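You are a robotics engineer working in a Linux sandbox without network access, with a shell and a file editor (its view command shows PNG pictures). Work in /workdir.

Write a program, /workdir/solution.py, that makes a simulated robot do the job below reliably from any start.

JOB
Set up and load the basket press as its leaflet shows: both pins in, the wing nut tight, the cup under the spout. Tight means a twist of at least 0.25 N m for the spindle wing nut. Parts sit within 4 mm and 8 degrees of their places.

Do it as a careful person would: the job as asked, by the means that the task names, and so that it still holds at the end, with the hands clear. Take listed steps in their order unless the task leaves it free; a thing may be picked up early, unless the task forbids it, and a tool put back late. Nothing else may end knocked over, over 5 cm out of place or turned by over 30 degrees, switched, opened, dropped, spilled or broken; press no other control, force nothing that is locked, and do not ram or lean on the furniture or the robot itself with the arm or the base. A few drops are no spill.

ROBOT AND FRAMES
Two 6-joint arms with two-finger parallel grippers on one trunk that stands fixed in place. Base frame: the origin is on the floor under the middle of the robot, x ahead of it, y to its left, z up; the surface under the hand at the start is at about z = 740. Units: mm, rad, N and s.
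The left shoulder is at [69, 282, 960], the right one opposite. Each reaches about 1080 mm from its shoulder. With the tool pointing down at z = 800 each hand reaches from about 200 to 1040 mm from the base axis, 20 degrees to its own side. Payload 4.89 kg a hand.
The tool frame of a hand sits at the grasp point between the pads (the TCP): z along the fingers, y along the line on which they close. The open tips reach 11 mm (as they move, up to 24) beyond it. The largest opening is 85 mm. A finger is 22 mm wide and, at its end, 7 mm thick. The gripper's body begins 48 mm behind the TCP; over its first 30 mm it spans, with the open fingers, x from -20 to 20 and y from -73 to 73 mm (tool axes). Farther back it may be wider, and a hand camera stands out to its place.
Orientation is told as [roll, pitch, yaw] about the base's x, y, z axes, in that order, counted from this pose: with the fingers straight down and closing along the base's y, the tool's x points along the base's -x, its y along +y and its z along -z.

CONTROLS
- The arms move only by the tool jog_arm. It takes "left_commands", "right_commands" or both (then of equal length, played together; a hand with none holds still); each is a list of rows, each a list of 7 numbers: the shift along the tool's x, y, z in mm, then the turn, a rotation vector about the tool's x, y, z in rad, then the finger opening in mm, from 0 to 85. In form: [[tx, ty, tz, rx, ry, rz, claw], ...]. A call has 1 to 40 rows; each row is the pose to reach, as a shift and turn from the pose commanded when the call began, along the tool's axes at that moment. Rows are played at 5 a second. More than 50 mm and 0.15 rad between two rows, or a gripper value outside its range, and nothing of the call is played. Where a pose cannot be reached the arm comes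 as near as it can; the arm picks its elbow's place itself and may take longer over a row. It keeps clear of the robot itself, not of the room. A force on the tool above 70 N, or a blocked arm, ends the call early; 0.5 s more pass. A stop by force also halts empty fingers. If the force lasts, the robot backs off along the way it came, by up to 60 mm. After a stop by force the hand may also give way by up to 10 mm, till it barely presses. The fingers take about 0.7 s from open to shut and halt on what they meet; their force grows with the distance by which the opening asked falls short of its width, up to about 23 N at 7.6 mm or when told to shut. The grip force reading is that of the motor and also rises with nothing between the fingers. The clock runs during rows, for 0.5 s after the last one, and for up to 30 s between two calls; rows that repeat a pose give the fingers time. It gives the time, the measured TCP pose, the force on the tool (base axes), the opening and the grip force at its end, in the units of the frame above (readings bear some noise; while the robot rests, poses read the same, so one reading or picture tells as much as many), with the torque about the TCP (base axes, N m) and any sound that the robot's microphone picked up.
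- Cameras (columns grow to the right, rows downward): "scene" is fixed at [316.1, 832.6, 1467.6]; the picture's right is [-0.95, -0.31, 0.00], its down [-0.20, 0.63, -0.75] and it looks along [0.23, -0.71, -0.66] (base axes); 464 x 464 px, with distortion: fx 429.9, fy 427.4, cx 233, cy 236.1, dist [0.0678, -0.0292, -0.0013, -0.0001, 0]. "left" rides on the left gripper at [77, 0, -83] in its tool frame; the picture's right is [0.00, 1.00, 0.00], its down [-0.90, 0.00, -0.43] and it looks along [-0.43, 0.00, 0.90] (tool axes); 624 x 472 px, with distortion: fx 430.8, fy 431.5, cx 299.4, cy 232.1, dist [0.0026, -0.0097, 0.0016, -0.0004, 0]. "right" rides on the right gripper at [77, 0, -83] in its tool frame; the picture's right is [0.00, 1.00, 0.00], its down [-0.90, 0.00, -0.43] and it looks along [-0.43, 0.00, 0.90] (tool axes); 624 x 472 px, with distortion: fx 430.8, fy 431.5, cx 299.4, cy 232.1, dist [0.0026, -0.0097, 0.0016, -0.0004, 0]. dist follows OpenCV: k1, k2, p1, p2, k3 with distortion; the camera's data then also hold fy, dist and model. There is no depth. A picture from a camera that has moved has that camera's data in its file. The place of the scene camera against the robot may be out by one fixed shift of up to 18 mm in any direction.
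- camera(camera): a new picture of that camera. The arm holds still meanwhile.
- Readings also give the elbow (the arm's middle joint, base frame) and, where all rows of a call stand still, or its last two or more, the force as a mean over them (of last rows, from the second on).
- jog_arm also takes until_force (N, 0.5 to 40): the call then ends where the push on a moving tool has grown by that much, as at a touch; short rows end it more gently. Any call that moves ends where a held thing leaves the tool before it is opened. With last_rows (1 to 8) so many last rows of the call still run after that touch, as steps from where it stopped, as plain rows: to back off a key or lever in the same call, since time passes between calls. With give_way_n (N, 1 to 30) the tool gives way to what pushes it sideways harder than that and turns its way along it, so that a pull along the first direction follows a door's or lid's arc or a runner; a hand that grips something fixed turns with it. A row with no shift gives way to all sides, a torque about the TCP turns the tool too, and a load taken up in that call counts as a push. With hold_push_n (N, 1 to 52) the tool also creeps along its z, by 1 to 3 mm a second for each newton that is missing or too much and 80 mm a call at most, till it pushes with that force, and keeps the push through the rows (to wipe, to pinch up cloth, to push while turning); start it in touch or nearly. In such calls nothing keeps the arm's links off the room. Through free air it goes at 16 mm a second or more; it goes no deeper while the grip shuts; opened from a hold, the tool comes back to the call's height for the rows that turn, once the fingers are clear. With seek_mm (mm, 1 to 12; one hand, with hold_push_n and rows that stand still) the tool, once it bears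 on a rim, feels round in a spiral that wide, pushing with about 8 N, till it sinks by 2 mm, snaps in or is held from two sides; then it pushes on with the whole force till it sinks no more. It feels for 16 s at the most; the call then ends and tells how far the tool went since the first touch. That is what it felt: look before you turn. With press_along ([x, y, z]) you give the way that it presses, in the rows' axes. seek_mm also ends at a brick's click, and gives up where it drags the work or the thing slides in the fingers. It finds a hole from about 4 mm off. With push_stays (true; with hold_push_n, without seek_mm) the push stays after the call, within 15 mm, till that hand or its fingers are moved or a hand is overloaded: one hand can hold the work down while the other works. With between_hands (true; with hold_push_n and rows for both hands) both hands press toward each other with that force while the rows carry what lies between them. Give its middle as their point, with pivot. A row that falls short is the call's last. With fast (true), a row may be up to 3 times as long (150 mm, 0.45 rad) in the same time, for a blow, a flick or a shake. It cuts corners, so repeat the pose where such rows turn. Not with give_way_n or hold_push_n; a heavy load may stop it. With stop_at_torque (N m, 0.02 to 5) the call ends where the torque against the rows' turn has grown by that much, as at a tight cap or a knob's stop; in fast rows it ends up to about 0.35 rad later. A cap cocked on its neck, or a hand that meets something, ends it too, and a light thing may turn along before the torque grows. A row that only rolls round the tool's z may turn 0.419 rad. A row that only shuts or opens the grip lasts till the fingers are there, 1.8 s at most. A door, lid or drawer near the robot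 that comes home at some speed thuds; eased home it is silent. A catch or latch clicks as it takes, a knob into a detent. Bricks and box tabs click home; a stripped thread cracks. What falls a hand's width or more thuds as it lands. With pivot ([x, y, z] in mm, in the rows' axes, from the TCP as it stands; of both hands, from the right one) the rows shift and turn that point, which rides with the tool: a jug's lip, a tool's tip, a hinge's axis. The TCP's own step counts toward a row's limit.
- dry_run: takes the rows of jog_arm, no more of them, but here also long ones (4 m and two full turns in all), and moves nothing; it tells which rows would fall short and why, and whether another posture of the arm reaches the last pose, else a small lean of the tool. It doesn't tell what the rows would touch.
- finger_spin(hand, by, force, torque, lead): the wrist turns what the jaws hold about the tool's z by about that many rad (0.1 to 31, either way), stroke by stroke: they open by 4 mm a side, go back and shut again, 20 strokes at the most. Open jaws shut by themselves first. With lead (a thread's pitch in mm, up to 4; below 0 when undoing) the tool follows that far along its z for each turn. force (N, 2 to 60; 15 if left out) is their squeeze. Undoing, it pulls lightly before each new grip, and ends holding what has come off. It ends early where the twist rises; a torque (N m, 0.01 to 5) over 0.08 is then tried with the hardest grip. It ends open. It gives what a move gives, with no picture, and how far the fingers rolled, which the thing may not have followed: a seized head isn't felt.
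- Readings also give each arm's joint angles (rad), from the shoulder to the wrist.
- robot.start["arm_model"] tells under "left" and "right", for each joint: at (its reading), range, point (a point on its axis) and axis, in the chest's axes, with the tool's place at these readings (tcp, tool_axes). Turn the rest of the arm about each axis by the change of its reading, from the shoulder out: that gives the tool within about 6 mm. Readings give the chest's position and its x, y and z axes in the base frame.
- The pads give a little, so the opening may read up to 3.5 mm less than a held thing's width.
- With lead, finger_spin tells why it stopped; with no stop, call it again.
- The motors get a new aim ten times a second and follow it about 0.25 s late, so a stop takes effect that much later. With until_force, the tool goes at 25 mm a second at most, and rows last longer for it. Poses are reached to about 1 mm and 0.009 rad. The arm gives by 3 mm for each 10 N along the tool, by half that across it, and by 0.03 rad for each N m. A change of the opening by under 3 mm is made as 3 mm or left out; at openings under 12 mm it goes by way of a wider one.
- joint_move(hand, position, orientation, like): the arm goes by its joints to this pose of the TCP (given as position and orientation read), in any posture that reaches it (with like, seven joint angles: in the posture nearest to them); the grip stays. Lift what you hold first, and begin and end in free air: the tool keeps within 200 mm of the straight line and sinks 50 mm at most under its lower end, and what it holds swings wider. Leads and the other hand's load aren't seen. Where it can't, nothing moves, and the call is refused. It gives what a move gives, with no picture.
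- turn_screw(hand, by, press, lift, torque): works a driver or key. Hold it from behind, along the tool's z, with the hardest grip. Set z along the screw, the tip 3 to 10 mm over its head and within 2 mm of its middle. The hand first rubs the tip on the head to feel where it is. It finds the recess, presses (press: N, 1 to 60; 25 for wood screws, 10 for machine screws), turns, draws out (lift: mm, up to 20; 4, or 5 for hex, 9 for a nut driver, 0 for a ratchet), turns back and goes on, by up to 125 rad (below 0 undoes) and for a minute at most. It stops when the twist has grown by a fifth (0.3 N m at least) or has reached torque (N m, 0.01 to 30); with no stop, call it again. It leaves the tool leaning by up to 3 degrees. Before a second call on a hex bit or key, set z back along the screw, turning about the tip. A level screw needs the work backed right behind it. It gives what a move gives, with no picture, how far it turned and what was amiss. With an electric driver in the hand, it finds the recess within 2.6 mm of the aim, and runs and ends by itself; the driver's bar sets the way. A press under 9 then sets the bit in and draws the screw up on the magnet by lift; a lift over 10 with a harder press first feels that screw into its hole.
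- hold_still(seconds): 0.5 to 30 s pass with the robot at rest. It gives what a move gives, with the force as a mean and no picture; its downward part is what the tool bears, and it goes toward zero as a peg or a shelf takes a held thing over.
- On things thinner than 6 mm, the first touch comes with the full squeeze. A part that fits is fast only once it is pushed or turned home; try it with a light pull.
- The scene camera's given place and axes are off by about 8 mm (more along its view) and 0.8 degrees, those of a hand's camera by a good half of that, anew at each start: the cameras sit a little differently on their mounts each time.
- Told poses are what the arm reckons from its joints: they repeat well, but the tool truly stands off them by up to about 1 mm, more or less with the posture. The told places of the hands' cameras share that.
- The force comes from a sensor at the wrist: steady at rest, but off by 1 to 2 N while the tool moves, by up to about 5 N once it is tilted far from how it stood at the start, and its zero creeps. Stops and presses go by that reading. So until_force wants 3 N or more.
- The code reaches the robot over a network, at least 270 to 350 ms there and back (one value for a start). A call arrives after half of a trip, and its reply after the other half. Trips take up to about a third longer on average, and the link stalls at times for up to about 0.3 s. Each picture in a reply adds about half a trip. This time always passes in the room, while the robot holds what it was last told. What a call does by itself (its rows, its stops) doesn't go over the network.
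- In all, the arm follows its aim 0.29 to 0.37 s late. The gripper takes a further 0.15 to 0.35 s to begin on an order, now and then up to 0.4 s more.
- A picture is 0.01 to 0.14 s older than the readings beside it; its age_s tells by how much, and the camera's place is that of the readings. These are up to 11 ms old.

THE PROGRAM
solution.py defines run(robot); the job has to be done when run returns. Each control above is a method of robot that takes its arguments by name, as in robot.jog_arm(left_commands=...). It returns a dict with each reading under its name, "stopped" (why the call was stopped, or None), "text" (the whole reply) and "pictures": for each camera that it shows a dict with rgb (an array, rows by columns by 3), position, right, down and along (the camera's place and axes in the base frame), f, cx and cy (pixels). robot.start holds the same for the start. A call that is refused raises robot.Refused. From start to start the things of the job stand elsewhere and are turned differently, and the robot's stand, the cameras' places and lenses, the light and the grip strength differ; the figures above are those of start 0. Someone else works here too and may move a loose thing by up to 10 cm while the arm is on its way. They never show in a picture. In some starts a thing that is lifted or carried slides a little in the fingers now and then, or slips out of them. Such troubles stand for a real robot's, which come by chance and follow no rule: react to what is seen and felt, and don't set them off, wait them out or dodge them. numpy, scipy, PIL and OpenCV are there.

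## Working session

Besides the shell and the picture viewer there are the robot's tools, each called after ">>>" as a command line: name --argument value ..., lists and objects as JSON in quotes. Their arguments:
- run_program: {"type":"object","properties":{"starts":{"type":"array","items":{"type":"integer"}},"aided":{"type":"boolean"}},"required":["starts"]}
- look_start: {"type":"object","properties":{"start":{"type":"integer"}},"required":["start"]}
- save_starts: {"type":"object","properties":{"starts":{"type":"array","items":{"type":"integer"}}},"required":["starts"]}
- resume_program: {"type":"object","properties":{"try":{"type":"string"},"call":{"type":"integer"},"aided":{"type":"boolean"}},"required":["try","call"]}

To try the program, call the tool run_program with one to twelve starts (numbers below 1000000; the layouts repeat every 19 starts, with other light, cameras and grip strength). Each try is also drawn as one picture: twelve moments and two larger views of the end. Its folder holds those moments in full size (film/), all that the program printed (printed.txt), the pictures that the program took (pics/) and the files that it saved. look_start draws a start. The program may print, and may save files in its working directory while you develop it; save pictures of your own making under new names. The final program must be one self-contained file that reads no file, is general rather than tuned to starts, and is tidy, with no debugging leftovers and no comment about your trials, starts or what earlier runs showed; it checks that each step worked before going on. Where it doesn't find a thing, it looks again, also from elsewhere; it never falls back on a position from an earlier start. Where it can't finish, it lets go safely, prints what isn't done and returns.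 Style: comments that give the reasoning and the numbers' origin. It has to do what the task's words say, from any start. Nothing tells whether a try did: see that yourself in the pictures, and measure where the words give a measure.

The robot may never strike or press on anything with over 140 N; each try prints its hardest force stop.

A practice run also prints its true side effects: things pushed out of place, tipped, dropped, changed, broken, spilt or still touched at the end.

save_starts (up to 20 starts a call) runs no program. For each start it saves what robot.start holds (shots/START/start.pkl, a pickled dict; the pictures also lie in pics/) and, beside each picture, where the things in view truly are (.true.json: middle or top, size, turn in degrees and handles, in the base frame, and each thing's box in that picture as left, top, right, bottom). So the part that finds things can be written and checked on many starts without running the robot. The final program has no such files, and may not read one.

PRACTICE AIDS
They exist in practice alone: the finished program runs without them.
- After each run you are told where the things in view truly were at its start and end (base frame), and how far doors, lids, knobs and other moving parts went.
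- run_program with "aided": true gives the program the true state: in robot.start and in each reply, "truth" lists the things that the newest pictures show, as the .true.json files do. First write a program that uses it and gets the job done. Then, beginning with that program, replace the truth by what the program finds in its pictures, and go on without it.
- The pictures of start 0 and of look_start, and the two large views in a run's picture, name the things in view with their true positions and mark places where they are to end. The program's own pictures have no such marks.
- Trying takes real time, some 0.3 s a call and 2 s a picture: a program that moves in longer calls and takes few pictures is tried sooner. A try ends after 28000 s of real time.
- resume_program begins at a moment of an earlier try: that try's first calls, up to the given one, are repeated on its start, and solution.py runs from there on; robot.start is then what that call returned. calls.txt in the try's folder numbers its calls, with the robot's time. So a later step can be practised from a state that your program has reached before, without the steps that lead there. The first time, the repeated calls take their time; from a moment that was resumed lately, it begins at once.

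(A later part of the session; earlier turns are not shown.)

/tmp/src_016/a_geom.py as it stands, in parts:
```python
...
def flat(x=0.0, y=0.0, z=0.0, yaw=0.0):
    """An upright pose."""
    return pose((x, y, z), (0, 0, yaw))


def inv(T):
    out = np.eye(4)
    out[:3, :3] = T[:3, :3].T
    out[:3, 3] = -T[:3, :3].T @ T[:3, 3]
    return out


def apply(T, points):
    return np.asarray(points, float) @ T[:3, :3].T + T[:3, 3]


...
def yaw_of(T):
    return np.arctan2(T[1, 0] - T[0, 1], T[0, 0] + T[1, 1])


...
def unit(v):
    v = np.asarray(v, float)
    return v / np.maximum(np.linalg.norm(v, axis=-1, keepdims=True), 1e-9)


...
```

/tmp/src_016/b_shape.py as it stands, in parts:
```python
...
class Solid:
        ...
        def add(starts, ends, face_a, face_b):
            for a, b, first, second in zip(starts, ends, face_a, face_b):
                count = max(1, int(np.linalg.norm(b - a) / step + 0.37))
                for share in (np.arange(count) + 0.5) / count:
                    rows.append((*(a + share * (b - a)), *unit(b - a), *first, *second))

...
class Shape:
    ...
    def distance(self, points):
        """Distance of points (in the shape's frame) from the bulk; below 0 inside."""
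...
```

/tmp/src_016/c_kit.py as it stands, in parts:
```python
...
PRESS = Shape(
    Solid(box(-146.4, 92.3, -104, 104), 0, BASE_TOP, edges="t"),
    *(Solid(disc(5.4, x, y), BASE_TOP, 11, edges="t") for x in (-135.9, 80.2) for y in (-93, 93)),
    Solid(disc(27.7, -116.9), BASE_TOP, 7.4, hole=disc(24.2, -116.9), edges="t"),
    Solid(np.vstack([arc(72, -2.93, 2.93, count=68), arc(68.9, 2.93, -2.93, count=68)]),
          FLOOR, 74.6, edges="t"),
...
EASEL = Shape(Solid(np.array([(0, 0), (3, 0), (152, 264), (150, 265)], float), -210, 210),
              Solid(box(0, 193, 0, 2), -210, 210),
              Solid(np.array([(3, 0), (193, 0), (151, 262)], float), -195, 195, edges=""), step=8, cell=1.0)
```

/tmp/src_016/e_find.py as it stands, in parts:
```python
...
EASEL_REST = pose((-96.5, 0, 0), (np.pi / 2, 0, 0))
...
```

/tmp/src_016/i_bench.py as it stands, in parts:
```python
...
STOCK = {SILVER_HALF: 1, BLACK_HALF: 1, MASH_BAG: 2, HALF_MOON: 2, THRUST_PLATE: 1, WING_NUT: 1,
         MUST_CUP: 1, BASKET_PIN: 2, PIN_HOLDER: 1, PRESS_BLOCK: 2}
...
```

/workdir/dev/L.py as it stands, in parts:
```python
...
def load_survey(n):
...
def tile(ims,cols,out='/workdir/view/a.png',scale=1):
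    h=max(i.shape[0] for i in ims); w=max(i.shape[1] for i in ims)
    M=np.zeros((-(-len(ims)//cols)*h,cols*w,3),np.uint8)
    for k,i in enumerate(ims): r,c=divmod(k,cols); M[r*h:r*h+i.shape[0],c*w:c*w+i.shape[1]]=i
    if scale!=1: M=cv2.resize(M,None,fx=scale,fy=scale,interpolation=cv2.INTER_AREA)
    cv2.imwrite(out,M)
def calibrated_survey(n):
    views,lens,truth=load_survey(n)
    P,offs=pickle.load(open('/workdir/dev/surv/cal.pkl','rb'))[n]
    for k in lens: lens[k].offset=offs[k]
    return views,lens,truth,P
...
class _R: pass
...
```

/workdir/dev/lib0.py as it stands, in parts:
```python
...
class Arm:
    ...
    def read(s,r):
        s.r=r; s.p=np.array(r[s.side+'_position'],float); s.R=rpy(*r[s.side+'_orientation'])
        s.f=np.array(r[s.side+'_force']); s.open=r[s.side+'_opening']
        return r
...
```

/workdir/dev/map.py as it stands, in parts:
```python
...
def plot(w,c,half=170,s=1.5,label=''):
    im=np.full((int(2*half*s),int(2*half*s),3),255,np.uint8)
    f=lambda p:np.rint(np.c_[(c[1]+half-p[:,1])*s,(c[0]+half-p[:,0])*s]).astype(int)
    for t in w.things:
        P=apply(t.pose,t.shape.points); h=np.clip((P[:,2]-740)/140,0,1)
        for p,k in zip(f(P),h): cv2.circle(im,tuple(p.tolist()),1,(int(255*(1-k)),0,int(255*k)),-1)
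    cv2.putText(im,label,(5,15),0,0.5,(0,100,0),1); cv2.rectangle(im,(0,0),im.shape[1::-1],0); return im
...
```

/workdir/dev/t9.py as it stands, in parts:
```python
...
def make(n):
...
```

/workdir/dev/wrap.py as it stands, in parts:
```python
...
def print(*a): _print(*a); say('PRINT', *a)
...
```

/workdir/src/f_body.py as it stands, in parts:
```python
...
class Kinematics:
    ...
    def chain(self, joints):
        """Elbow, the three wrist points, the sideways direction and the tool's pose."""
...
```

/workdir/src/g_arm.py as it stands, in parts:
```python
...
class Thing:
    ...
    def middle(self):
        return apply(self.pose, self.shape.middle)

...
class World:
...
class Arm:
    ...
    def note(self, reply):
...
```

```bash
cd /workdir && grep -n -i "block\(ed\)\|DRAG\|force" runs/017_start60/trace.txt | cut -c1-330 | head -20; cat dev/calls.py; cat dev/map.py | head -40; python - <<'E'
import pickle
s,L=pickle.load(open('/workdir/runs/017_start60/log.pkl','rb'))
for i,(n,k,r) in enumerate(L):
    if r.get('stopped') and 'block' in r['stopped']: print(i,r['text'][:900]); print()
import pprint; pprint.pprint(s['arm_model']['right'],width=200)
E
```

```text
21:[55 178s] DRAG 6.2469163281277815 left [657.38 -95.57 747.18] [647.18 -90.45 778.75] [ 39.13 126.51 -17.71] [ 0.62 -0.42 -0.66]
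23:[59 197s] jog_arm left 15 {'until_force': 4} [644.7 -83.8 793.4] F [ 0.9 -0.9 1.1] T [ 0.2 0.24 -0.01] op 0.0 24.1 stopped in row 15 (left hand): the arm was blocked (forearm on somethi
24:[59 197s] stopped in row 15 (left hand): the arm was blocked (forearm on something outside); the commanded pose is now the measured one [-3.67 4.96 14.95] [ 0.9 -0.9 1.1]
26:[62 201s] DRAGGED ERR [-0.6 0.4 0.2] TRUE [658.0, -96.0, 747.0] yaw -35.0 tilt 0
38:[77 258s] take opening 7.7 squeeze 31.3 force [-0.7 -1. -2.5] (0.4s)
47:[84 274s] jog_arm left 7 {'until_force': 4} [690.9 121.9 889.4] F [-0.6 -1.1 -0.7] T [ 0.22 -0.01 -0.08] op 7.7 31.3 stopped in row 7 (left hand): the force on the tool changed by as much
48:[84 274s] touch_down 0.84 force [-0.6 -1.1 -0.7] (0.0s)
62:[96 303s] take opening 7.3 squeeze 30.8 force [ 0.8 -0.8 -0.2] (0.3s)
71:[105 323s] jog_arm left 4 {'until_force': 4} [579.2 101.3 889.5] F [ 1.2 -0.6 1.1] T [ 0.18 0.04 -0.09] op 7.3 30.7 stopped in row 4 (left hand): the force on the tool changed by as much
72:[105 323s] touch_down 0.71 force [ 1.2 -0.6 1.1] (0.0s)
85:[120 355s] take opening 14.1 squeeze 30.6 force [-0.1 0. -1.1] (0.4s)
95:[139 409s] take opening 46.9 squeeze 30.4 force [ 0.8 -0.2 -2.2] (0.3s)
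107:[159 460s] take opening 47.5 squeeze 30.5 force [ 0.2 -0.4 -0.5] (0.3s)
117:[179 520s] take opening 73.9 squeeze 30.9 force [ 0.2 -0.3 -1. ] (0.3s)
126:[198 577s] take opening 73.9 squeeze 31.2 force [ 0.8 -0.5 -0.7] (0.3s)
138:[226 666s] take opening 27.9 squeeze 30.8 force [ 0.1 -1. -2.2] (0.3s)
147:[244 719s] take opening 47.5 squeeze 30.8 force [ 0.6 -0.5 -1.2] (0.2s)
import pickle,sys,numpy as np
np.set_printoptions(precision=2,suppress=True,linewidth=200)
s,L=pickle.load(open(f'/workdir/runs/{sys.argv[1]}/log.pkl','rb'))
for i in range(int(sys.argv[2]),int(sys.argv[3])+1):
    n,k,r=L[i-1]
    if n=='camera': print(i,n,k); continue
    side='left' if 'left_commands' in k else 'right'; rows=np.array(k[side+'_commands'])
    print(i,side,len(rows),'last',rows[-1],'->',r[side+'_position'],r[side+'_orientation'],'q',r[side+'_joint angles'],'F',r[side+'_force'],r[side+'_opening'],r['stopped'],r['clock'])
    if len(sys.argv)>4: print(rows)
_s=open("/workdir/dev/t10.py").read(); exec(_s[:_s.rindex("if __na"+"me__")])
def plot(w,c,half=170,s=1.5,label=''):
    im=np.full((int(2*half*s),int(2*half*s),3),255,np.uint8)
    f=lambda p:np.rint(np.c_[(c[1]+half-p[:,1])*s,(c[0]+half-p[:,0])*s]).astype(int)
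    for t in w.things:
        P=apply(t.pose,t.shape.points); h=np.clip((P[:,2]-740)/140,0,1)
        for p,k in zip(f(P),h): cv2.circle(im,tuple(p.tolist()),1,(int(255*(1-k)),0,int(255*k)),-1)
    cv2.putText(im,label,(5,15),0,0.5,(0,100,0),1); cv2.rectangle(im,(0,0),im.shape[1::-1],0); return im
if __name__=='__main__':
    ims=[]
    for n,c in ((1,(751,-79)),(2,(1000,-70)),(2,(755,-425)),(5,(925,-478)),(6,(680,-109)),(12,(944,-166)),(14,(548,-293)),(17,(741,-26)),(18,(685,-320))):
        w,arms=make(n); ims.append(plot(w,c,label=f'{n} {c}'))
    tile(ims,3)
58 clock: 197.4
left_position: [644.7, -83.8, 793.4]
left_orientation: [0.0, -0.861, -0.593]
left_force: [0.9, -0.9, 1.1]
left_wrist_torque: [0.2, 0.24, -0.01]
left_opening: 0.0
left_grasp_force: 24.1
left_joint angles: [0.518, 0.897, 0.0, 1.777, 3.533, 1.513, -0.049]
left_elbow: [345.1, 248.8, 1225.1]
right_position: [338.7, -599.5, 1139.5]
right_orientation: [0.002, -0.002, 0.0]
right_force: [-0.3, 0.0, -0.7]
right_wrist_torque: [-0.01, -0.05, -0.01]
right_opening: 85.1
right_grasp_force: 0.1
right_joint angles: [-0.99, -0.456, 0.0, 1.925, 1.47, 1.567, -0.991]
right_elbow: [-36.9, -259.9, 1342.3]
left joints allow a turn about the tool's z of: [2.967, -2.967]
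the left forearm leant on something, up to 79 N
chest position: [-0.0, -0.1, 960.0]
chest axes: [[1.0, -0.0001, 0.0001], [0.0001, 1.0, -0.0001], [-0.0001, 0.0001, 1.0]]
hardest press of base, trunk or arm so far: 78 N
stops so far: 1

{'at': [0.159, -0.00803, 0.0, 1.49016, 1.48109, 1.57027, 0.15743],
 'axis': [[0.0, 0.0, 1.0], [-0.1583, 0.9874, 0.0], [0.0, 0.0, 0.0], [-0.1583, 0.9874, 0.0], [0.1583, -0.9874, 0.0], [-0.9874, -0.1583, 0.001], [-0.0011, 0.0004, -1.0]],
 'point': [[60.0, -420.0, 0.0], [38.2, -283.7, 0.0], [38.2, -283.7, 0.0], [55.5, -413.6, 425.0], [441.0, -351.8, 459.7], [420.9, -226.4, 459.7], [519.6, -210.6, 359.6]],
 'range': [[-2.96706, 2.96706], [-1.65806, 1.95477], [0.0, 0.0], [0.03491, 2.86234], [-1.15192, 4.76475], [-2.96706, 2.96706], [-3.05433, 3.05433]],
 'slides': [False, False, False, False, False, False, False],
 'tcp': [519.4, -210.5, 217.6],
 'tool_axes': [[-1.0, -0.0015, 0.0011], [-0.0015, 1.0, 0.0004], [-0.0011, 0.0004, -1.0]]}
```

```bash
cd /workdir && cat > /tmp/b.py <<'E'
exec(open('/workdir/dev/L.py').read())
s,L=pickle.load(open('/workdir/runs/017_start60/log.pkl','rb'))
r=_R(); r.start=s; w=World(740.); a=Arm(r,'left',w); a.note(L[58][2])
e,f,sec,th,inw,T=a.kinematics.chain(a.joints); print(e,f,sec,th,inw,T[:3,3])
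S=pickle.load(open('/workdir/runs/017_start60/state0.pkl','rb')); kinds=list(STOCK)
for k,P,m,p in S['things']:
    sh=PRESS if k=='P' else EASEL if k=='E' else kinds[k].shape
    pts=np.linspace(e,f,60); d=sh.distance(apply(inv(P),pts)); d2=sh.distance(apply(inv(P),np.linspace(f-60*inw,sec,30)))
    print(k if isinstance(k,str) else kinds[k].name,P[:3,3],round(np.degrees(yaw_of(P))),'fore',d.min().round(),d.argmin(),'w1',d2.min().round(),d2.argmin())
for t in L[57][2].get('truth') or L[56][2].get('truth') or []: print(t['name'],t['centre'],t.get('size'))
E
python /tmp/b.py; ls runs/017_start60 | head -30; ls runs/017_start60/film; python dev/calls.py 017_start60 56 60
```

```text
[ 345.15  249.33 1225.18] [498.65 161.85 875.29] [435.81  51.59 875.29] [492.52  19.27 950.97] [-0.5  -0.87 -0.  ] [644.58 -83.48 793.11]
P [634.8  109.71 740.18] 0 fore 81.0 59 w1 80.0 12
E [764.47 162.66 740.  ] 0 fore 328.0 59 w1 298.0 0
E [ 666.93 -509.26  740.  ] 180 fore 467.0 59 w1 370.0 29
silver-hooped half [556.75 299.59 740.18] -154 fore 116.0 59 w1 71.0 0
black-hooped half [683.71 287.74 740.18] 1 fore 212.0 59 w1 170.0 0
mash bag [433.96 199.96 740.18] -170 fore 108.0 59 w1 103.0 15
mash bag [313.78 452.97 740.18] 4 fore 316.0 55 w1 290.0 0
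half-moon board [ 642.75 -116.49  740.18] 55 fore 297.0 59 w1 249.0 29
half-moon board [ 423.77 -195.07  740.18] 115 fore 339.0 59 w1 239.0 29
thrust plate [ 542.08 -198.36  740.18] 0 fore 364.0 59 w1 277.0 29
wing nut [ 893.85 -111.68  740.19] 87 fore 476.0 59 w1 476.0 9
cup [560.99 499.62 740.18] 0 fore 350.0 59 w1 288.0 0
pin [ 533.87 -103.74  747.18] 105 fore 283.0 59 w1 210.0 29
pin [ 828.26 -261.29  747.18] 142 fore 533.0 59 w1 500.0 29
pin block [ 714.07 -204.92  740.18] 90 fore 395.0 59 w1 354.0 29
press block [449.93  78.16 740.18] 90 fore 126.0 59 w1 109.0 27
press block [419.92 -28.76 740.18] 70 fore 202.0 59 w1 118.0 29
black-hooped basket half [710.0, 289.0, 776.0] [170.0, 68.0, 72.0]
silver-hooped basket half [533.0, 288.0, 776.0] [170.0, 68.0, 72.0]
basket pin [835.0, -265.0, 747.0] [14.0, 14.0, 50.0]
mash bag [409.0, 196.0, 766.0] [100.0, 49.0, 52.0]
half-moon board [658.0, -96.0, 747.0] [101.0, 50.0, 14.0]
press block [450.0, 78.0, 753.0] [22.0, 74.0, 26.0]
basket pin [535.0, -111.0, 747.0] [14.0, 14.0, 50.0]
mash bag [336.0, 462.0, 766.0] [100.0, 49.0, 52.0]
half-moon board [414.0, -173.0, 747.0] [101.0, 50.0, 14.0]
press block [419.0, -29.0, 753.0] [22.0, 74.0, 26.0]
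thrust plate [543.0, -199.0, 751.0] [68.0, 65.0, 22.0]
must cup [561.0, 500.0, 761.0] [48.0, 48.0, 42.0]
spindle wing nut [895.0, -112.0, 752.0] [60.0, 28.0, 24.0]
pin block [715.0, -205.0, 751.0] [90.0, 36.0, 22.0]
press leaflet [860.0, 162.0, 873.0] [420.0, 193.0, 265.0]
cork ring [870.0, -385.0, 749.0] [60.0, 60.0, 18.0]
calls.txt
drop11.pkl
drop12.pkl
drop2.pkl
drop4.pkl
drop6.pkl
drop8.pkl
drop9.pkl
film
film.png
fit_072_000_half.png
fit_077_001_half.png
fit_077_002_half.png
fit_079_003_half.png
fit_079_004_half.png
fit_079_005_press.png
fit_082_006_half.png
fit_082_007_half.png
fit_082_008_press.png
fit_088_009_press.png
fit_088_010_half.png
fit_088_011_half.png
fit_091_012_half.png
fit_096_013_half.png
fit_096_014_half.png
fit_098_015_half.png
fit_098_016_half.png
fit_098_017_press.png
fit_101_018_half.png
fit_101_019_half.png
00_0s.png
01_30s.png
02_63s.png
03_97s.png
04_132s.png
05_209s.png
06_255s.png
07_327s.png
08_406s.png
09_510s.png
10_633s.png
11_754s.png
56 right 24 last [ 421.25 -449.47  -89.38   -0.      0.01   -0.     85.  ] -> [338.7, -599.5, 1139.5] [0.002, -0.004, 0.0] q [-0.991, -0.456, 0.0, 1.925, 1.47, 1.567, -0.991] F [0.2, 0.5, -0.2] 85.1 None 184.6
57 left 32 last [-310.58 -690.92  307.91    0.26   -0.83    0.55    0.  ] -> [650.9, -88.5, 830.8] [0.0, -0.853, -0.595] q [0.52, 0.826, 0.0, 1.765, 3.44, 1.513, -0.051] F [0.9, -1.1, 1.3] 0.0 None 192.1
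58 camera {'camera': 'left'}
59 left 15 last [44.54 -1.6  36.18  0.    0.    0.    0.  ] -> [644.7, -83.8, 793.4] [0.0, -0.861, -0.593] q [0.518, 0.897, 0.0, 1.777, 3.533, 1.513, -0.049] F [0.9, -0.9, 1.1] 0.0 stopped in row 15 (left hand): the arm was blocked (forearm on something outside); the commanded pose is now the measured one 197.4
60 left 6 last [ 16.15 -16.84 -18.85   0.     0.     0.     0.  ] -> [614.7, -83.9, 787.1] [0.0, -0.861, -0.593] q [0.546, 0.888, 0.0, 1.84, 3.587, 1.534, -0.031] F [1.2, -1.0, 1.0] 0.0 None 199.6
```

```bash
cd /workdir && grep -n ARMPIC runs/017_start*/trace.txt | head; ls runs/017_start57/pics | sed -n 40,60p; cat /tmp/a.py
```

```text
047_right.png
052_left.json
052_left.png
055_left.json
055_left.png
058_left.json
058_left.png
060_left.json
060_left.png
064_left.json
064_left.png
077_left.json
077_left.png
081_left.json
081_left.png
087_right.json
087_right.png
089_right.json
089_right.png
092_right.json
092_right.png
exec(open('/workdir/dev/L.py').read())
s,L=pickle.load(open('/workdir/runs/017_start60/log.pkl','rb')); r=_R(); r.start=s; w=World(740.); A=[Arm(r,k,w) for k in ('left','right')]
v=View(s['pictures']['scene'],Lens(),Z66); ims=[]
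F=sorted(glob.glob('/workdir/runs/017_start60/film/*'))
for f,t in zip(F,(0,30,63,97,132,209,255,327,406,510,633,754)):
    if t not in (132,255,406,633): continue
    rep=min((l[2] for l in L if 'left_position' in l[2]),key=lambda r:abs(r['clock']-t)); print(f,t,rep['clock'])
    im=cv2.imread(f); k=700/im.shape[0]; sc=700/464; im=cv2.resize(im,None,fx=k,fy=k,interpolation=cv2.INTER_CUBIC)
    for a in A:
        a.note(rep); wr,l=a.kinematics.balls(a.joints)
        m=np.zeros(im.shape[:2],np.uint8)
        for b in np.vstack([wr,l[:17]]):
            d=apply(inv(v.pose),b[:3])[2]
            if d>100: cv2.circle(m,tuple(np.rint(v.project(b[:3])*sc).astype(int).tolist()),int(b[3]*v.focal[0]/d*sc),255,-1)
        cv2.drawContours(im,cv2.findContours(m,cv2.RETR_LIST,1)[0],-1,(0,255,0),1)
        for p in a.kinematics.chain(a.joints)[:4]: cv2.circle(im,tuple(np.rint(v.project(p)*sc).astype(int).tolist()),3,(0,0,255),-1)
    ims.append(im)
tile(ims,2)
```

```bash
cd /workdir && sed -i 's/im=cv2.imread(f); k=700\/im.shape\[0\]/im=cv2.imread(f); o=(im.shape[1]-im.shape[0])\/\/2; im=im[:,o:o+im.shape[0]]; k=700\/im.shape[0]/; s/if t not in (132,255,406,633)/if t not in (209,255)/' /tmp/a.py && python /tmp/a.py
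```

```text
/workdir/runs/017_start60/film/05_209s.png 209 208.9
/workdir/runs/017_start60/film/06_255s.png 255 254.9
```

View /workdir/view/a.png

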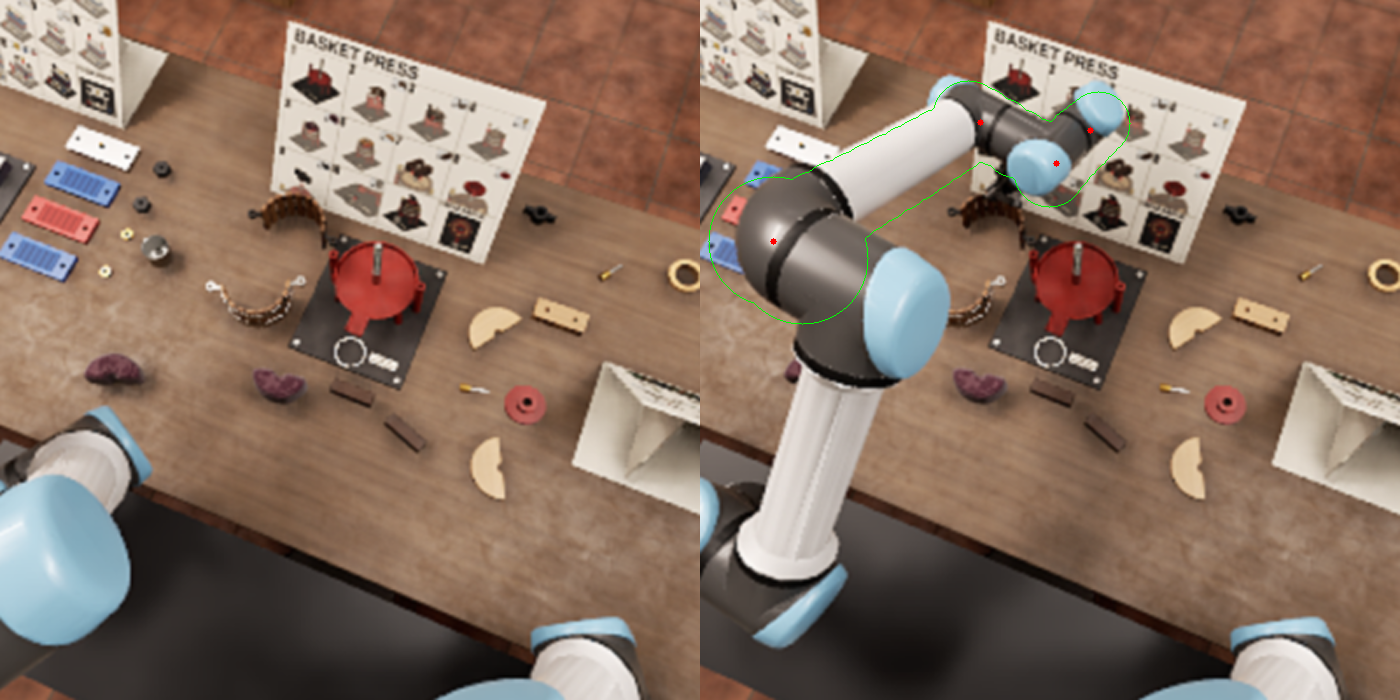

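```bash
cd /workdir && cat > /tmp/c.py <<'E'
exec(open('/workdir/dev/L.py').read())
from scipy.spatial import cKDTree
out=[]
for d in sorted(glob.glob('/workdir/runs/01[567]*')):
    if not (os.path.exists(d+'/log.pkl') and os.path.exists(d+'/state0.pkl')): continue
    s,L=pickle.load(open(d+'/log.pkl','rb')); S=pickle.load(open(d+'/state0.pkl','rb'))
    r=_R(); r.start=s; w=World(740.); A=[Arm(r,k,w) for k in ('left','right')]
    pts=np.vstack([apply(P,(PRESS if k=='P' else EASEL).points) for k,P,m,p in S['things'] if isinstance(k,str)])
    for i,(n,k,rep) in enumerate(L):
        if n!='jog_arm': continue
        if 'leant' in rep.get('text',''): print(d[-11:],i,[l for l in rep['text'].splitlines() if 'leant' in l],rep['stopped'][:90])
        a=A[0] if 'left_commands' in k else A[1]; a.joints=np.array(rep[a.side+'_joint angles'])[[0,1,3,4,5,6]]
        e,f,sec,th,inw,T=a.kinematics.chain(a.joints); u=unit(f-e); n_=np.cross(u,inw)*a.outward
        Q=(pts-f)@np.c_[u,inw,n_]; dist=np.sqrt(np.maximum(Q[:,0],0)**2+np.maximum(-392-Q[:,0],0)**2+Q[:,1]**2+Q[:,2]**2); j=dist.argmin()
        if dist[j]<100: out.append((dist[j],d[-11:],i,Q[j].round(),'block' in (rep['stopped'] or '')))
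        if f[2]-740<135: out.append((f[2]-740,d[-11:]+' table',i,u.round(2),'block' in (rep['stopped'] or '')))
seen=set()
for o in sorted(out,key=lambda o:o[0]):
    key=(o[1],tuple(np.round(o[3]/15)))
    if key not in seen or o[4]: seen.add(key); print(round(o[0]),*o[1:])
E
python /tmp/c.py | head -70
```

```text
015_start21 46 ['the left forearm leant on something, up to 82 N'] stopped in row 40 (left hand): the arm was blocked (forearm on something outside); the com
016_start47 148 ['the left forearm leant on something, up to 57 N'] stopped in row 5 (left hand): the force on the tool passed its limit at 428 N (the reading
016_start51 130 ['the left forearm leant on something, up to 67 N'] stopped in row 3 (left hand): the arm was blocked (forearm on something outside); the comm
016_start51 131 ['the left forearm leant on something, up to 42 N'] stopped in row 3 (left hand): the arm was blocked; the commanded pose is now the measured 
017_start60 58 ['the left forearm leant on something, up to 79 N'] stopped in row 15 (left hand): the arm was blocked (forearm on something outside); the com
59 016_start42 128 [-72.  -6.  59.] False
62 016_start48 372 [ 48.  -0. -39.] False
64 017_start64 93 [-56.  -5.  64.] False
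64 016_start47 150 [ -4. -60.  22.] True
68 015_start22 116 [-136.  -62.   30.] False
69 015_start24 167 [ 51. -27. -38.] False
70 016_start51 131 [-76. -70.  -0.] True
71 016_start51 130 [-73. -71.   1.] True
72 016_start48 334 [ 62. -11.  35.] False
73 016_start47 95 [-122.   -0.   73.] False
73 015_start24 168 [ 55. -29. -38.] False
74 016_start45 125 [-82.   7.  74.] False
74 016_start51 96 [-145.    9.   74.] False
75 017_start61 94 [-54. -42.  62.] False
75 016_start45 126 [-83.   7.  74.] False
75 017_start57 200 [46. -4. 59.] False
75 015_start24 166 [ 63. -33. -26.] False
76 016_start49 338 [-140.   -1.   76.] False
76 016_start49 373 [-170.    2.   76.] False
76 016_start47 149 [  1. -74.  18.] True
77 015_start24 126 [ 45.  -8. -62.] False
77 015_start24 124 [ 62. -11. -45.] False
78 016_start42 345 [ 44. -61.  23.] False
79 015_start24 163 [ 69. -31. -20.] False
80 016_start51 table 129 [ 0.78 -0.59 -0.2 ] False
80 016_start46 156 [-3. 11. 79.] False
80 016_start51 table 130 [ 0.78 -0.59 -0.22] True
81 016_start38 94 [-112.    8.   80.] False
81 016_start41 95 [-138.    8.   80.] False
81 015_start24 112 [ 54.  12. -60.] False
82 016_start46 126 [-11. -80.  18.] False
82 017_start60 58 [ 79.  15. -16.] True
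82 016_start45 309 [27. 22. 74.] False
82 016_start49 108 [-234.    3.   82.] False
82 015_start24 158 [ 56. -25. -55.] False
82 015_start24 119 [ 55.   5. -61.] False
82 015_start26 51 [ 46. -36.  59.] False
83 015_start30 114 [ 29. -56. -54.] False
83 016_start45 51 [ 56. -32.  52.] False
83 015_start24 109 [ 38. -15. -73.] False
83 017_start64 177 [28. 23. 75.] False
84 016_start48 114 [ 22. -62.  52.] False
84 016_start46 125 [ -2. -80.  25.] False
87 016_start51 155 [-233.   -1.   87.] False
87 017_start61 182 [ 13. -51.  69.] False
87 015_start30 115 [ 19. -56. -64.] False
88 016_start42 127 [-51.  -4.  88.] False
88 016_start47 table 150 [ 0.55 -0.45 -0.71] True
88 016_start48 371 [88. -0.  2.] False
88 016_start47 table 149 [ 0.52 -0.44 -0.73] True
89 016_start46 135 [46. -2. 77.] False
89 016_start41 108 [-329.   -2.   89.] False
89 016_start49 105 [-176.    0.   89.] False
90 016_start45 120 [ -6. -13.  89.] False
90 016_start48 119 [-91.  -5.  90.] False
91 015_start22 115 [-93. -60.  68.] False
91 016_start53 221 [ 19.   2. -89.] False
91 017_start60 59 [ 81.   1. -42.] False
91 015_start20 89 [ 5. -5. 91.] False
91 016_start54 115 [-252.    3.   91.] False
92 016_start48 406 [-218.   -1.   92.] False
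92 015_start30 118 [ 72. -54. -21.] False
92 016_start47 94 [-84.  -1.  92.] False
93 016_start48 103 [ 22. -30. -85.] False
94 015_start22 304 [-283.    2.   94.] False
```

```bash
cd /workdir && cat > /tmp/d.py <<'E'
_s=open("/workdir/dev/map.py").read(); exec(_s[:_s.rindex("if __na"+"me__")])
ims=[]
for n in (2,5):
    w,arms=make(n); ims.append(plot(w,(700,-50),half=660,s=0.6,label=f'{n}'))
    for t in w.things: print(n,t.kind.name if t.kind else 'E' if t.shape is EASEL else 'P',t.middle.round(),round(np.degrees(yaw_of(t.pose))))
tile(ims,2)
E
python /tmp/d.py
```

```text
2 P [792. -59. 838.] 180
2 black-hooped half [ 709. -287.  776.] -179
2 silver-hooped half [ 808. -275.  776.] 1
2 pin [908. 146. 747.] 155
2 mash bag [ 886. -267.  766.] 179
2 half-moon board [ 979. -188.  747.] -153
2 press block [730.  85. 753.] 133
2 pin [798. 295. 747.] -60
2 mash bag [ 965. -405.  766.] 119
2 half-moon board [1047.   39.  747.] -4
2 press block [780. 185. 753.] -118
2 thrust plate [1030.  178.  751.] 34
2 cup [ 755. -425.  761.] 136
2 wing nut [597. 312. 751.] 34
2 E [539. -58. 872.] 178
2 pin block [685. 255. 751.] 90
2 E [829. 560. 872.] 0
5 P [807. -40. 838.] 0
5 black-hooped half [902. 182. 776.] -1
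5 silver-hooped half [804. 161. 776.] 179
5 pin [ 925. -478.  747.] 121
5 mash bag [662. 130. 766.] 28
5 half-moon board [638. -33. 747.] 73
5 press block [ 753. -264.  753.] 83
5 pin [ 851. -191.  747.] -172
5 mash bag [719. 272. 766.] -9
5 half-moon board [ 625. -339.  747.] 80
5 press block [ 641. -194.  753.] 54
5 thrust plate [ 826. -375.  751.] -63
5 cup [642. 270. 761.] 78
5 wing nut [ 814. -258.  751.] -132
5 E [1060.  -81.  872.] -2
5 pin block [ 915. -355.  751.] -90
5 E [ 771. -660.  872.] 180
```

View /workdir/view/a.png

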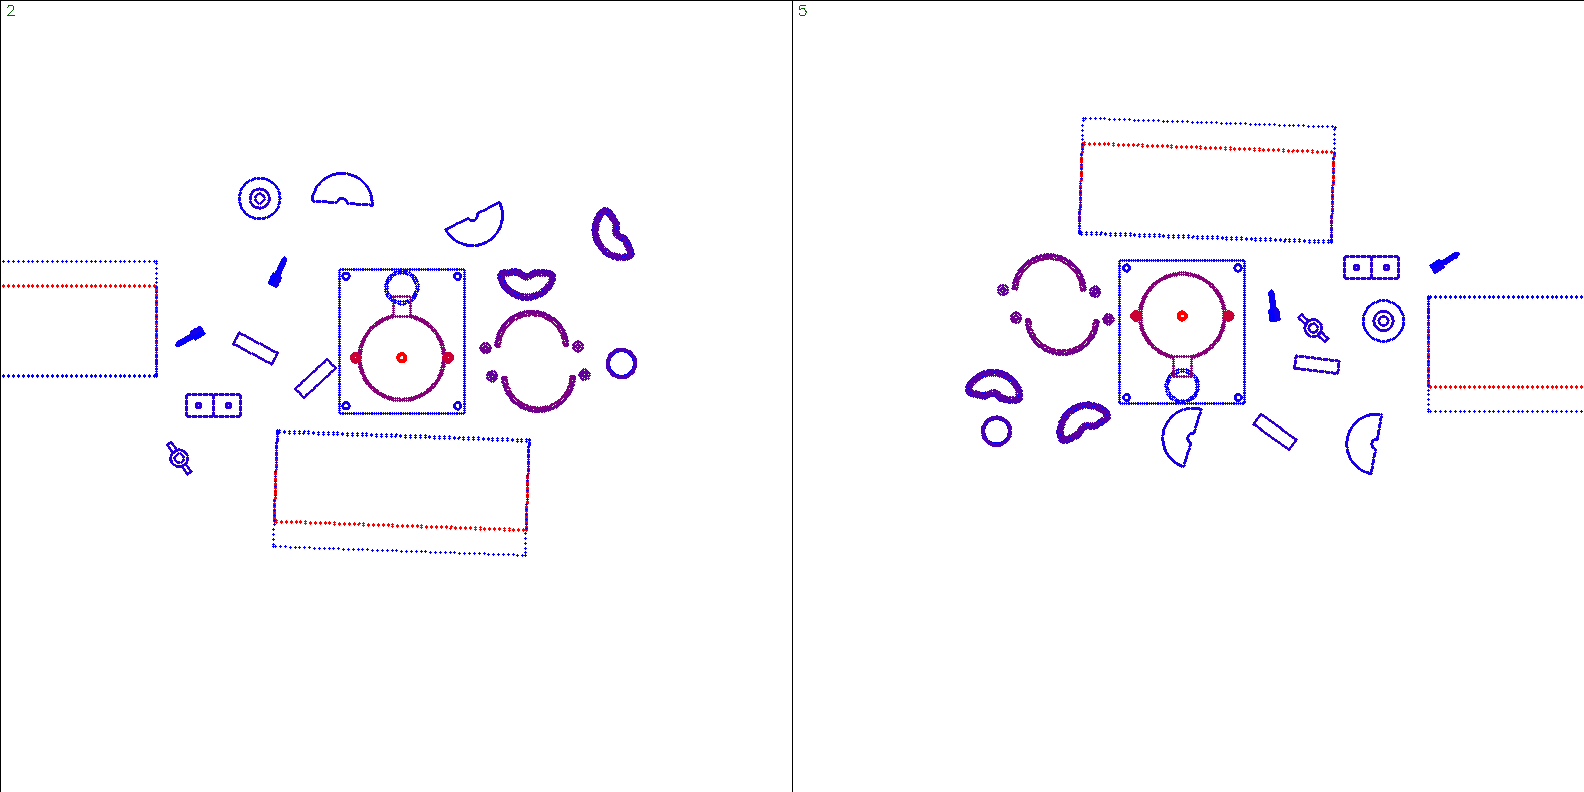

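```bash
cd /workdir && cat > /tmp/c.py <<'E'
exec(open('/workdir/dev/L.py').read())
out=[]
for d in sorted(glob.glob('/workdir/runs/0*')):
    if not (os.path.exists(d+'/log.pkl')): continue
    try: s,L=pickle.load(open(d+'/log.pkl','rb'))
    except Exception as e: continue
    r=_R(); r.start=s; w=World(740.)
    try: A=[Arm(r,k,w) for k in ('left','right')]
    except Exception: continue
    n=int(d.split('start')[1])%19; tr=load_survey(n)[2]; P=calibrated_survey(n)[3]; P[2,3]=740
    obs=[('P',PRESS,P)]+[('E',EASEL,flat(*t['centre'][:2],740,np.radians(t['yaw']+90))@EASEL_REST) for t in tr if 'leaflet' in t['name']]
    pts=np.vstack([apply(T,sh.points) for _,sh,T in obs]); loc=np.vstack([sh.points for _,sh,T in obs]); nm=sum([[k]*len(sh.points) for k,sh,T in obs],[])
    for i,(n,k,rep) in enumerate(L):
        if n!='jog_arm': continue
        a=A[0] if 'left_commands' in k else A[1]; a.joints=np.array(rep[a.side+'_joint angles'])[[0,1,3,4,5,6]]
        e,f,sec,th,inw,T=a.kinematics.chain(a.joints); u=unit(f-e); n_=np.cross(u,inw)*a.outward
        Q=(pts-f)@np.c_[u,inw,n_]; dist=np.sqrt(np.maximum(Q[:,0],0)**2+np.maximum(-392-Q[:,0],0)**2+Q[:,1]**2+Q[:,2]**2); j=dist.argmin()
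        bl='forearm' in (rep['stopped'] or '') or 'forearm' in rep.get('text','')
        if dist[j]<84 or bl: out.append((dist[j],d[-11:],i,Q[j].round(),bl,nm[j],loc[j].round(),'table',round(f[2]-740),round(sec[2]-740),round(th[2]-740),a.joints.round(2) if bl else ''))
seen=set()
for o in sorted(out,key=lambda o:o[0]):
    key=(o[1],tuple(np.round(o[3]/25)))
    if key not in seen or o[4]: seen.add(key); print(round(o[0]),*o[1:])
E
python /tmp/c.py | head -70
```

```text
21 015_start27 26 [-5.  3. 21.] False E [150. 265. 198.] table 275 275 302 
33 015_start21 139 [-175.    4.   32.] False E [150. 265.  36.] table 261 261 262 
56 015_start21 138 [-174.    7.   55.] False E [150. 265.  36.] table 295 295 295 
59 016_start42 128 [-71.  -8.  59.] False E [150. 265. 149.] table 253 253 229 
62 016_start48 372 [ 48.  -0. -39.] False E [152. 264. 198.] table 279 279 278 
63 016_start47 150 [  6. -62.  -8.] False P [ -6. -81.  89.] table 88 88 94 
63 017_start64 93 [-55.  -4.  63.] False E [150. 265. 117.] table 269 269 269 
69 015_start22 116 [-136.  -62.   30.] False P [ -2.  -4. 196.] table 183 183 235 
69 /010_start3 107 [-138.  -61.   32.] False P [ -2.  -4. 196.] table 188 188 237 
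70 015_start24 167 [ 52. -28. -38.] False E [151. 264. 210.] table 270 270 316 
70 016_start51 131 [-75. -70.  -0.] True P [ -4. -83. 110.] table 95 95 147 [ 0.65  1.68  0.09  2.31  2.91 -0.98]
71 016_start51 130 [-73. -71.   1.] True P [ -4. -83.  95.] table 80 80 133 [ 0.65  1.7   0.09  2.34  2.94 -0.99]
72 /010_start3 208 [ 66. -29.   1.] False P [ -5.  -1. 196.] table 242 242 263 
73 016_start48 334 [ 63. -11.  34.] False P [ -4.   2. 196.] table 257 257 262 
73 016_start47 95 [-122.    0.   73.] False E [150. 265. 125.] table 233 233 259 
74 016_start45 125 [-83.   6.  74.] False E [150. 265. 190.] table 261 261 253 
75 016_start51 96 [-146.    9.   74.] False E [150. 265. 198.] table 249 249 250 
75 017_start61 94 [-54. -42.  62.] False E [151. 264. 210.] table 269 269 269 
75 017_start57 200 [47. -5. 58.] False P [ -5.  -1. 196.] table 271 271 271 
76 016_start47 149 [ -0. -73.  20.] False P [-38. -61.  75.] table 88 88 96 
76 015_start24 166 [ 63. -33. -26.] False E [151. 264. 210.] table 284 284 330 
76 016_start49 338 [-139.   -1.   76.] False E [150. 265. 182.] table 274 274 275 
76 016_start49 373 [-169.    3.   76.] False E [150. 265. 125.] table 275 275 276 
77 015_start24 126 [ 45.  -9. -62.] False E [152. 264. 206.] table 251 251 303 
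79 015_start24 156 [ 64. -23. -39.] False E [151. 264. 210.] table 277 277 329 
79 016_start42 345 [ 45. -61.  23.] False P [ -4.  -2. 196.] table 240 240 260 
79 015_start24 125 [ 47. -10. -63.] False E [152. 264. 206.] table 252 252 305 
79 016_start46 156 [-2. 12. 78.] False P [  5.  -1. 196.] table 264 264 268 
81 016_start41 95 [-138.    9.   81.] False E [150. 265. 158.] table 234 234 258 
81 016_start38 94 [-113.    8.   81.] False E [150. 265. 206.] table 249 249 267 
82 015_start21 54 [-40.  58.  58.] False E [ 148.  262. -210.] table 270 270 280 
82 016_start49 108 [-233.    3.   82.] False E [150. 265. 125.] table 335 335 249 
82 015_start30 114 [ 28. -57. -52.] False E [151. 264. 210.] table 254 254 328 
82 017_start60 58 [ 79.  15. -17.] True P [-100.   15.   72.] table 135 135 211 [ 0.52  0.9   1.78  3.53  1.51 -0.05]
82 016_start45 309 [27. 23. 74.] False P [  4.   2. 196.] table 275 275 275 
83 016_start46 126 [-11. -81.  18.] False E [151. 264. 210.] table 267 267 269 
83 017_start64 177 [29. 23. 74.] False P [  4.   2. 196.] table 276 276 275 
84 015_start24 109 [ 38. -16. -73.] False E [152. 264. 206.] table 240 240 295 
84 016_start48 114 [ 23. -62.  51.] False E [151. 264. 210.] table 318 318 328 
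98 016_start47 148 [ 40. -56.  70.] True P [ -3. -84. 112.] table 192 192 183 [ 0.68  1.09  1.09  2.1   3.01 -1.05]
102 015_start21 46 [-64.  33.  97.] True E [150. 265.  69.] table 327 327 367 [ 0.69  0.89  1.1   2.4   2.34 -1.69]
```

```bash
cd /workdir && python dev/calls.py 015_start27 24 29 | cut -c1-330; python dev/calls.py 015_start21 137 142| cut -c1-330;  python dev/calls.py 015_start21 45 49| cut -c1-330; ls runs/015_start27 | head -5; cat runs/015_start27/printed.txt | tail -5;  cat runs/015_start21/printed.txt | tail -5; python - <<'E'
import pickle
for d,I in (('015_start27',(24,25,26,27,28)),('015_start21',(136,139,140,141,142))):
    s,L=pickle.load(open(f'/workdir/runs/{d}/log.pkl','rb'))
    print(d,[(i,t['centre'],t['yaw'],t['tilt']) for i,l in enumerate(L) for t in (l[2].get('truth') or []) if 'leaflet' in t['name']][::3])
E
```

```text
24 camera {'camera': 'right'}
25 right 11 last [154.65 -57.    -9.15  -0.16   0.18   1.09  85.  ] -> [624.3, -480.4, 1120.4] [-0.003, 0.248, -1.199] q [-0.421, 0.218, 0.0, 1.356, 1.395, 1.4, 0.763] F [0.1, 0.5, -0.1] 85.1 None 50.1
26 camera {'camera': 'right'}
27 right 16 last [412.78 166.62 332.38  -0.21   0.69   0.31  85.  ] -> [604.5, 28.8, 899.0] [0.009, 0.939, -1.56] q [0.211, 0.588, 0.0, 1.85, 2.716, 0.661, 1.911] F [-0.3, 0.2, 0.0] 85.1 None 59.8
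28 camera {'camera': 'right'}
29 right 40 last [109.12 -62.91  67.25  -1.69   0.06   1.36  85.  ] -> [540.9, 147.5, 947.5] [-0.129, 0.881, 2.454] q [0.939, 0.721, 0.0, 1.363, 2.22, 2.45, -1.641] F [0.5, 0.3, -1.8] 85.1 None 69.7
137 camera {'camera': 'left'}
138 left 1 last [ 0.86  0.02  0.32  0.   -0.02  0.    0.  ] -> [750.2, -151.1, 923.1] [-0.016, 1.056, -2.366] q [0.777, 1.251, 0.0, 0.45, 1.705, 2.627, -1.583] F [-1.9, -1.1, -3.0] 13.7 None 374.6
139 left 21 last [-36.56   0.41  20.68   0.     0.     0.     0.  ] -> [749.8, -151.6, 915.9] [-0.016, 1.056, -2.368] q [0.777, 1.258, 0.0, 0.456, 1.716, 2.627, -1.583] F [-2.3, -1.1, -2.9] 13.7 stopped in row 7 (left hand): the force on the tool changed by as much as was asked; the commanded pose now lies on the row's line, as 
140 left 3 last [0. 0. 0. 0. 0. 0. 0.] -> [747.5, -153.6, 883.2] [-0.019, 1.058, -2.381] q [0.782, 1.281, 0.0, 0.497, 1.791, 2.628, -1.595] F [-1.8, -1.2, 4.4] 13.7 None 396.8
141 left 2 last [ 0.  0.  0.  0.  0.  0. 21.] -> [747.6, -153.3, 883.5] [-0.019, 1.058, -2.379] q [0.782, 1.281, 0.0, 0.497, 1.789, 2.63, -1.593] F [-1.1, -0.2, -2.3] 21.6 None 398.9
142 left 6 last [ 81.69  -0.87 -45.99   0.     0.     0.    21.  ] -> [748.3, -153.0, 973.1] [-0.031, 1.058, -2.386] q [0.78, 1.232, 0.0, 0.363, 1.59, 2.628, -1.585] F [-1.3, 0.0, -2.2] 21.6 None 401.4
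45 left 35 last [ 45.04 -50.59  28.41  -1.07   0.41   2.43  85.  ] -> [746.7, 19.7, 905.5] [-0.021, 0.936, 2.089] q [0.166, 0.728, 0.0, 1.693, 3.145, 0.916, 2.522] F [-1.7, -1.6, 0.6] 85.2 None 124.7
46 camera {'camera': 'left'}
47 left 40 last [62.59 75.56 65.76  1.23  0.15 -1.31 85.  ] -> [733.7, -94.6, 945.6] [0.442, 0.749, -2.038] q [0.693, 0.888, 0.0, 1.105, 2.395, 2.339, -1.686] F [-2.4, -1.0, -2.1] 85.2 stopped in row 40 (left hand): the arm was blocked (forearm on something outside); the commanded pose is now the measured one 135.3
48 left 31 last [73.51 -1.47 95.8  -1.78 -0.47  2.25 85.  ] -> [820.6, -11.4, 931.5] [-0.019, 0.586, 1.053] q [0.211, 1.103, 0.0, 0.469, 1.395, 1.009, 1.218] F [0.7, -0.3, 0.1] 85.2 None 142.5
49 camera {'camera': 'left'}
cal.pkl
calls.txt
film
film.png
fit_051_000_half.png
[98 270s] see_again [711.42 -59.7  745.11] TRUE [712.0, -60.0, 747.0] yaw 119.0 tilt 90 (0.1s)
first pin: the pin needs another grasp
Stopped: no grasp brings the first pin to its place
Not done: first pin, second pin, back mash bag, front mash bag, back board, front board, first block, second block, thrust plate, wing nut, cup
[99 279s] end, real 485s cpu 64s
    v = views[0]; im = np.clip(v.image, 0, 255).astype(np.uint8)[..., ::-1].copy()
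        ~~~~~^^^
IndexError: list index out of range

[142 401s] end, real 612s cpu 64s
015_start27 [(0, [571.0, -510.0, 873.0], 90.0, 0), (3, [571.0, -510.0, 873.0], 90.0, 0), (5, [571.0, -510.0, 873.0], 90.0, 0), (7, [870.0, 76.0, 873.0], -90.0, 0), (8, [571.0, -510.0, 873.0], 90.0, 0), (11, [571.0, -510.0, 873.0], 90.0, 0), (15, [571.0, -510.0, 873.0], 90.0, 0), (20, [870.0, 76.0, 873.0], -90.0, 0), (23, [571.0, -510.0, 873.0], 90.0, 0), (26, [870.0, 76.0, 873.0], -90.0, 0), (29, [870.0, 76.0, 873.0], -90.0, 0), (32, [870.0, 76.0, 873.0], -90.0, 0), (35, [870.0, 76.0, 873.0], -90.0, 0), (38, [870.0, 76.0, 873.0], -90.0, 0), (39, [544.0, -498.0, 873.0], 96.0, 0), (41, [870.0, 76.0, 873.0], -90.0, 0), (42, [544.0, -498.0, 873.0], 96.0, 0), (44, [870.0, 76.0, 873.0], -90.0, 0), (45, [544.0, -498.0, 873.0], 96.0, 0), (47, [870.0, 76.0, 873.0], -90.0, 0), (48, [544.0, -498.0, 873.0], 96.0, 0), (51, [870.0, 76.0, 873.0], -90.0, 0), (54, [870.0, 76.0, 873.0], -90.0, 0), (56, [544.0, -498.0, 873.0], 96.0, 0), (58, [870.0, 76.0, 873.0], -90.0, 0), (59, [544.0, -498.0, 873.0], 96.0, 0), (61, [870.0, 76.0, 873.0], -90.0, 0), (62, [544.0, -498.0, 873.0], 96.0, 0), (64, [870.0, 76.0, 873.0], -90.0, 0), (65, [544.0, -498.0, 873.0], 96.0, 0), (67, [870.0, 76.0, 873.0], -90.0, 0), (69, [870.0, 76.0, 873.0], -90.0, 0), (75, [870.0, 76.0, 873.0], -90.0, 0), (76, [544.0, -498.0, 873.0], 96.0, 0), (78, [870.0, 76.0, 873.0], -90.0, 0), (79, [544.0, -498.0, 873.0], 96.0, 0), (81, [870.0, 76.0, 873.0], -90.0, 0), (82, [544.0, -498.0, 873.0], 96.0, 0), (84, [870.0, 76.0, 873.0], -90.0, 0), (85, [544.0, -498.0, 873.0], 96.0, 0), (87, [870.0, 76.0, 873.0], -90.0, 0), (88, [544.0, -498.0, 873.0], 96.0, 0), (95, [870.0, 76.0, 873.0], -90.0, 0), (98, [544.0, -498.0, 873.0], 96.0, 0)]
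015_start21 [(0, [526.0, -850.0, 873.0], 90.0, 0), (4, [539.0, -58.0, 873.0], 88.0, 0), (5, [526.0, -850.0, 873.0], 90.0, 0), (7, [526.0, -850.0, 873.0], 90.0, 0), (10, [829.0, 560.0, 873.0], -90.0, 0), (13, [526.0, -850.0, 873.0], 90.0, 0), (18, [539.0, -58.0, 873.0], 88.0, 0), (21, [539.0, -58.0, 873.0], 88.0, 0), (28, [539.0, -58.0, 873.0], 88.0, 0), (31, [539.0, -58.0, 873.0], 88.0, 0), (34, [539.0, -58.0, 873.0], 88.0, 0), (37, [526.0, -850.0, 873.0], 90.0, 0), (39, [539.0, -58.0, 873.0], 88.0, 0), (40, [526.0, -850.0, 873.0], 90.0, 0), (42, [539.0, -58.0, 873.0], 88.0, 0), (43, [526.0, -850.0, 873.0], 90.0, 0), (45, [539.0, -58.0, 873.0], 88.0, 0), (46, [526.0, -850.0, 873.0], 90.0, 0), (48, [533.0, -67.0, 873.0], 88.0, 0), (49, [526.0, -850.0, 873.0], 90.0, 0), (52, [533.0, -67.0, 873.0], 88.0, 0), (55, [526.0, -69.0, 873.0], 87.0, 0), (58, [526.0, -69.0, 873.0], 87.0, 0), (61, [526.0, -69.0, 873.0], 87.0, 0), (64, [526.0, -69.0, 873.0], 87.0, 0), (67, [526.0, -69.0, 873.0], 87.0, 0), (77, [526.0, -69.0, 873.0], 87.0, 0), (80, [526.0, -69.0, 873.0], 87.0, 0), (83, [526.0, -69.0, 873.0], 87.0, 0), (86, [526.0, -69.0, 873.0], 87.0, 0), (89, [526.0, -69.0, 873.0], 87.0, 0), (92, [851.0, 550.0, 873.0], -84.0, 0), (95, [851.0, 550.0, 873.0], -84.0, 0), (98, [851.0, 550.0, 873.0], -84.0, 0), (101, [526.0, -69.0, 873.0], 87.0, 0), (102, [526.0, -850.0, 873.0], 90.0, 0), (104, [526.0, -69.0, 873.0], 87.0, 0), (105, [526.0, -850.0, 873.0], 90.0, 0), (107, [526.0, -69.0, 873.0], 87.0, 0), (108, [526.0, -850.0, 873.0], 90.0, 0), (110, [526.0, -69.0, 873.0], 87.0, 0), (113, [851.0, 550.0, 873.0], -84.0, 0), (114, [526.0, -69.0, 873.0], 87.0, 0), (116, [851.0, 550.0, 873.0], -84.0, 0), (117, [526.0, -850.0, 873.0], 90.0, 0), (119, [851.0, 550.0, 873.0], -84.0, 0), (120, [526.0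, -69.0, 873.0], 87.0, 0), (122, [526.0, -69.0, 873.0], 87.0, 0), (123, [851.0, 550.0, 873.0], -84.0, 0), (125, [851.0, 550.0, 873.0], -84.0, 0), (126, [526.0, -69.0, 873.0], 87.0, 0), (128, [851.0, 550.0, 873.0], -84.0, 0), (129, [526.0, -69.0, 873.0], 87.0, 0), (131, [851.0, 550.0, 873.0], -84.0, 0), (132, [526.0, -850.0, 873.0], 90.0, 0), (134, [526.0, -69.0, 873.0], 87.0, 0), (136, [526.0, -69.0, 873.0], 87.0, 0), (139, [504.0, -63.0, 873.0], 90.0, 0)]
```

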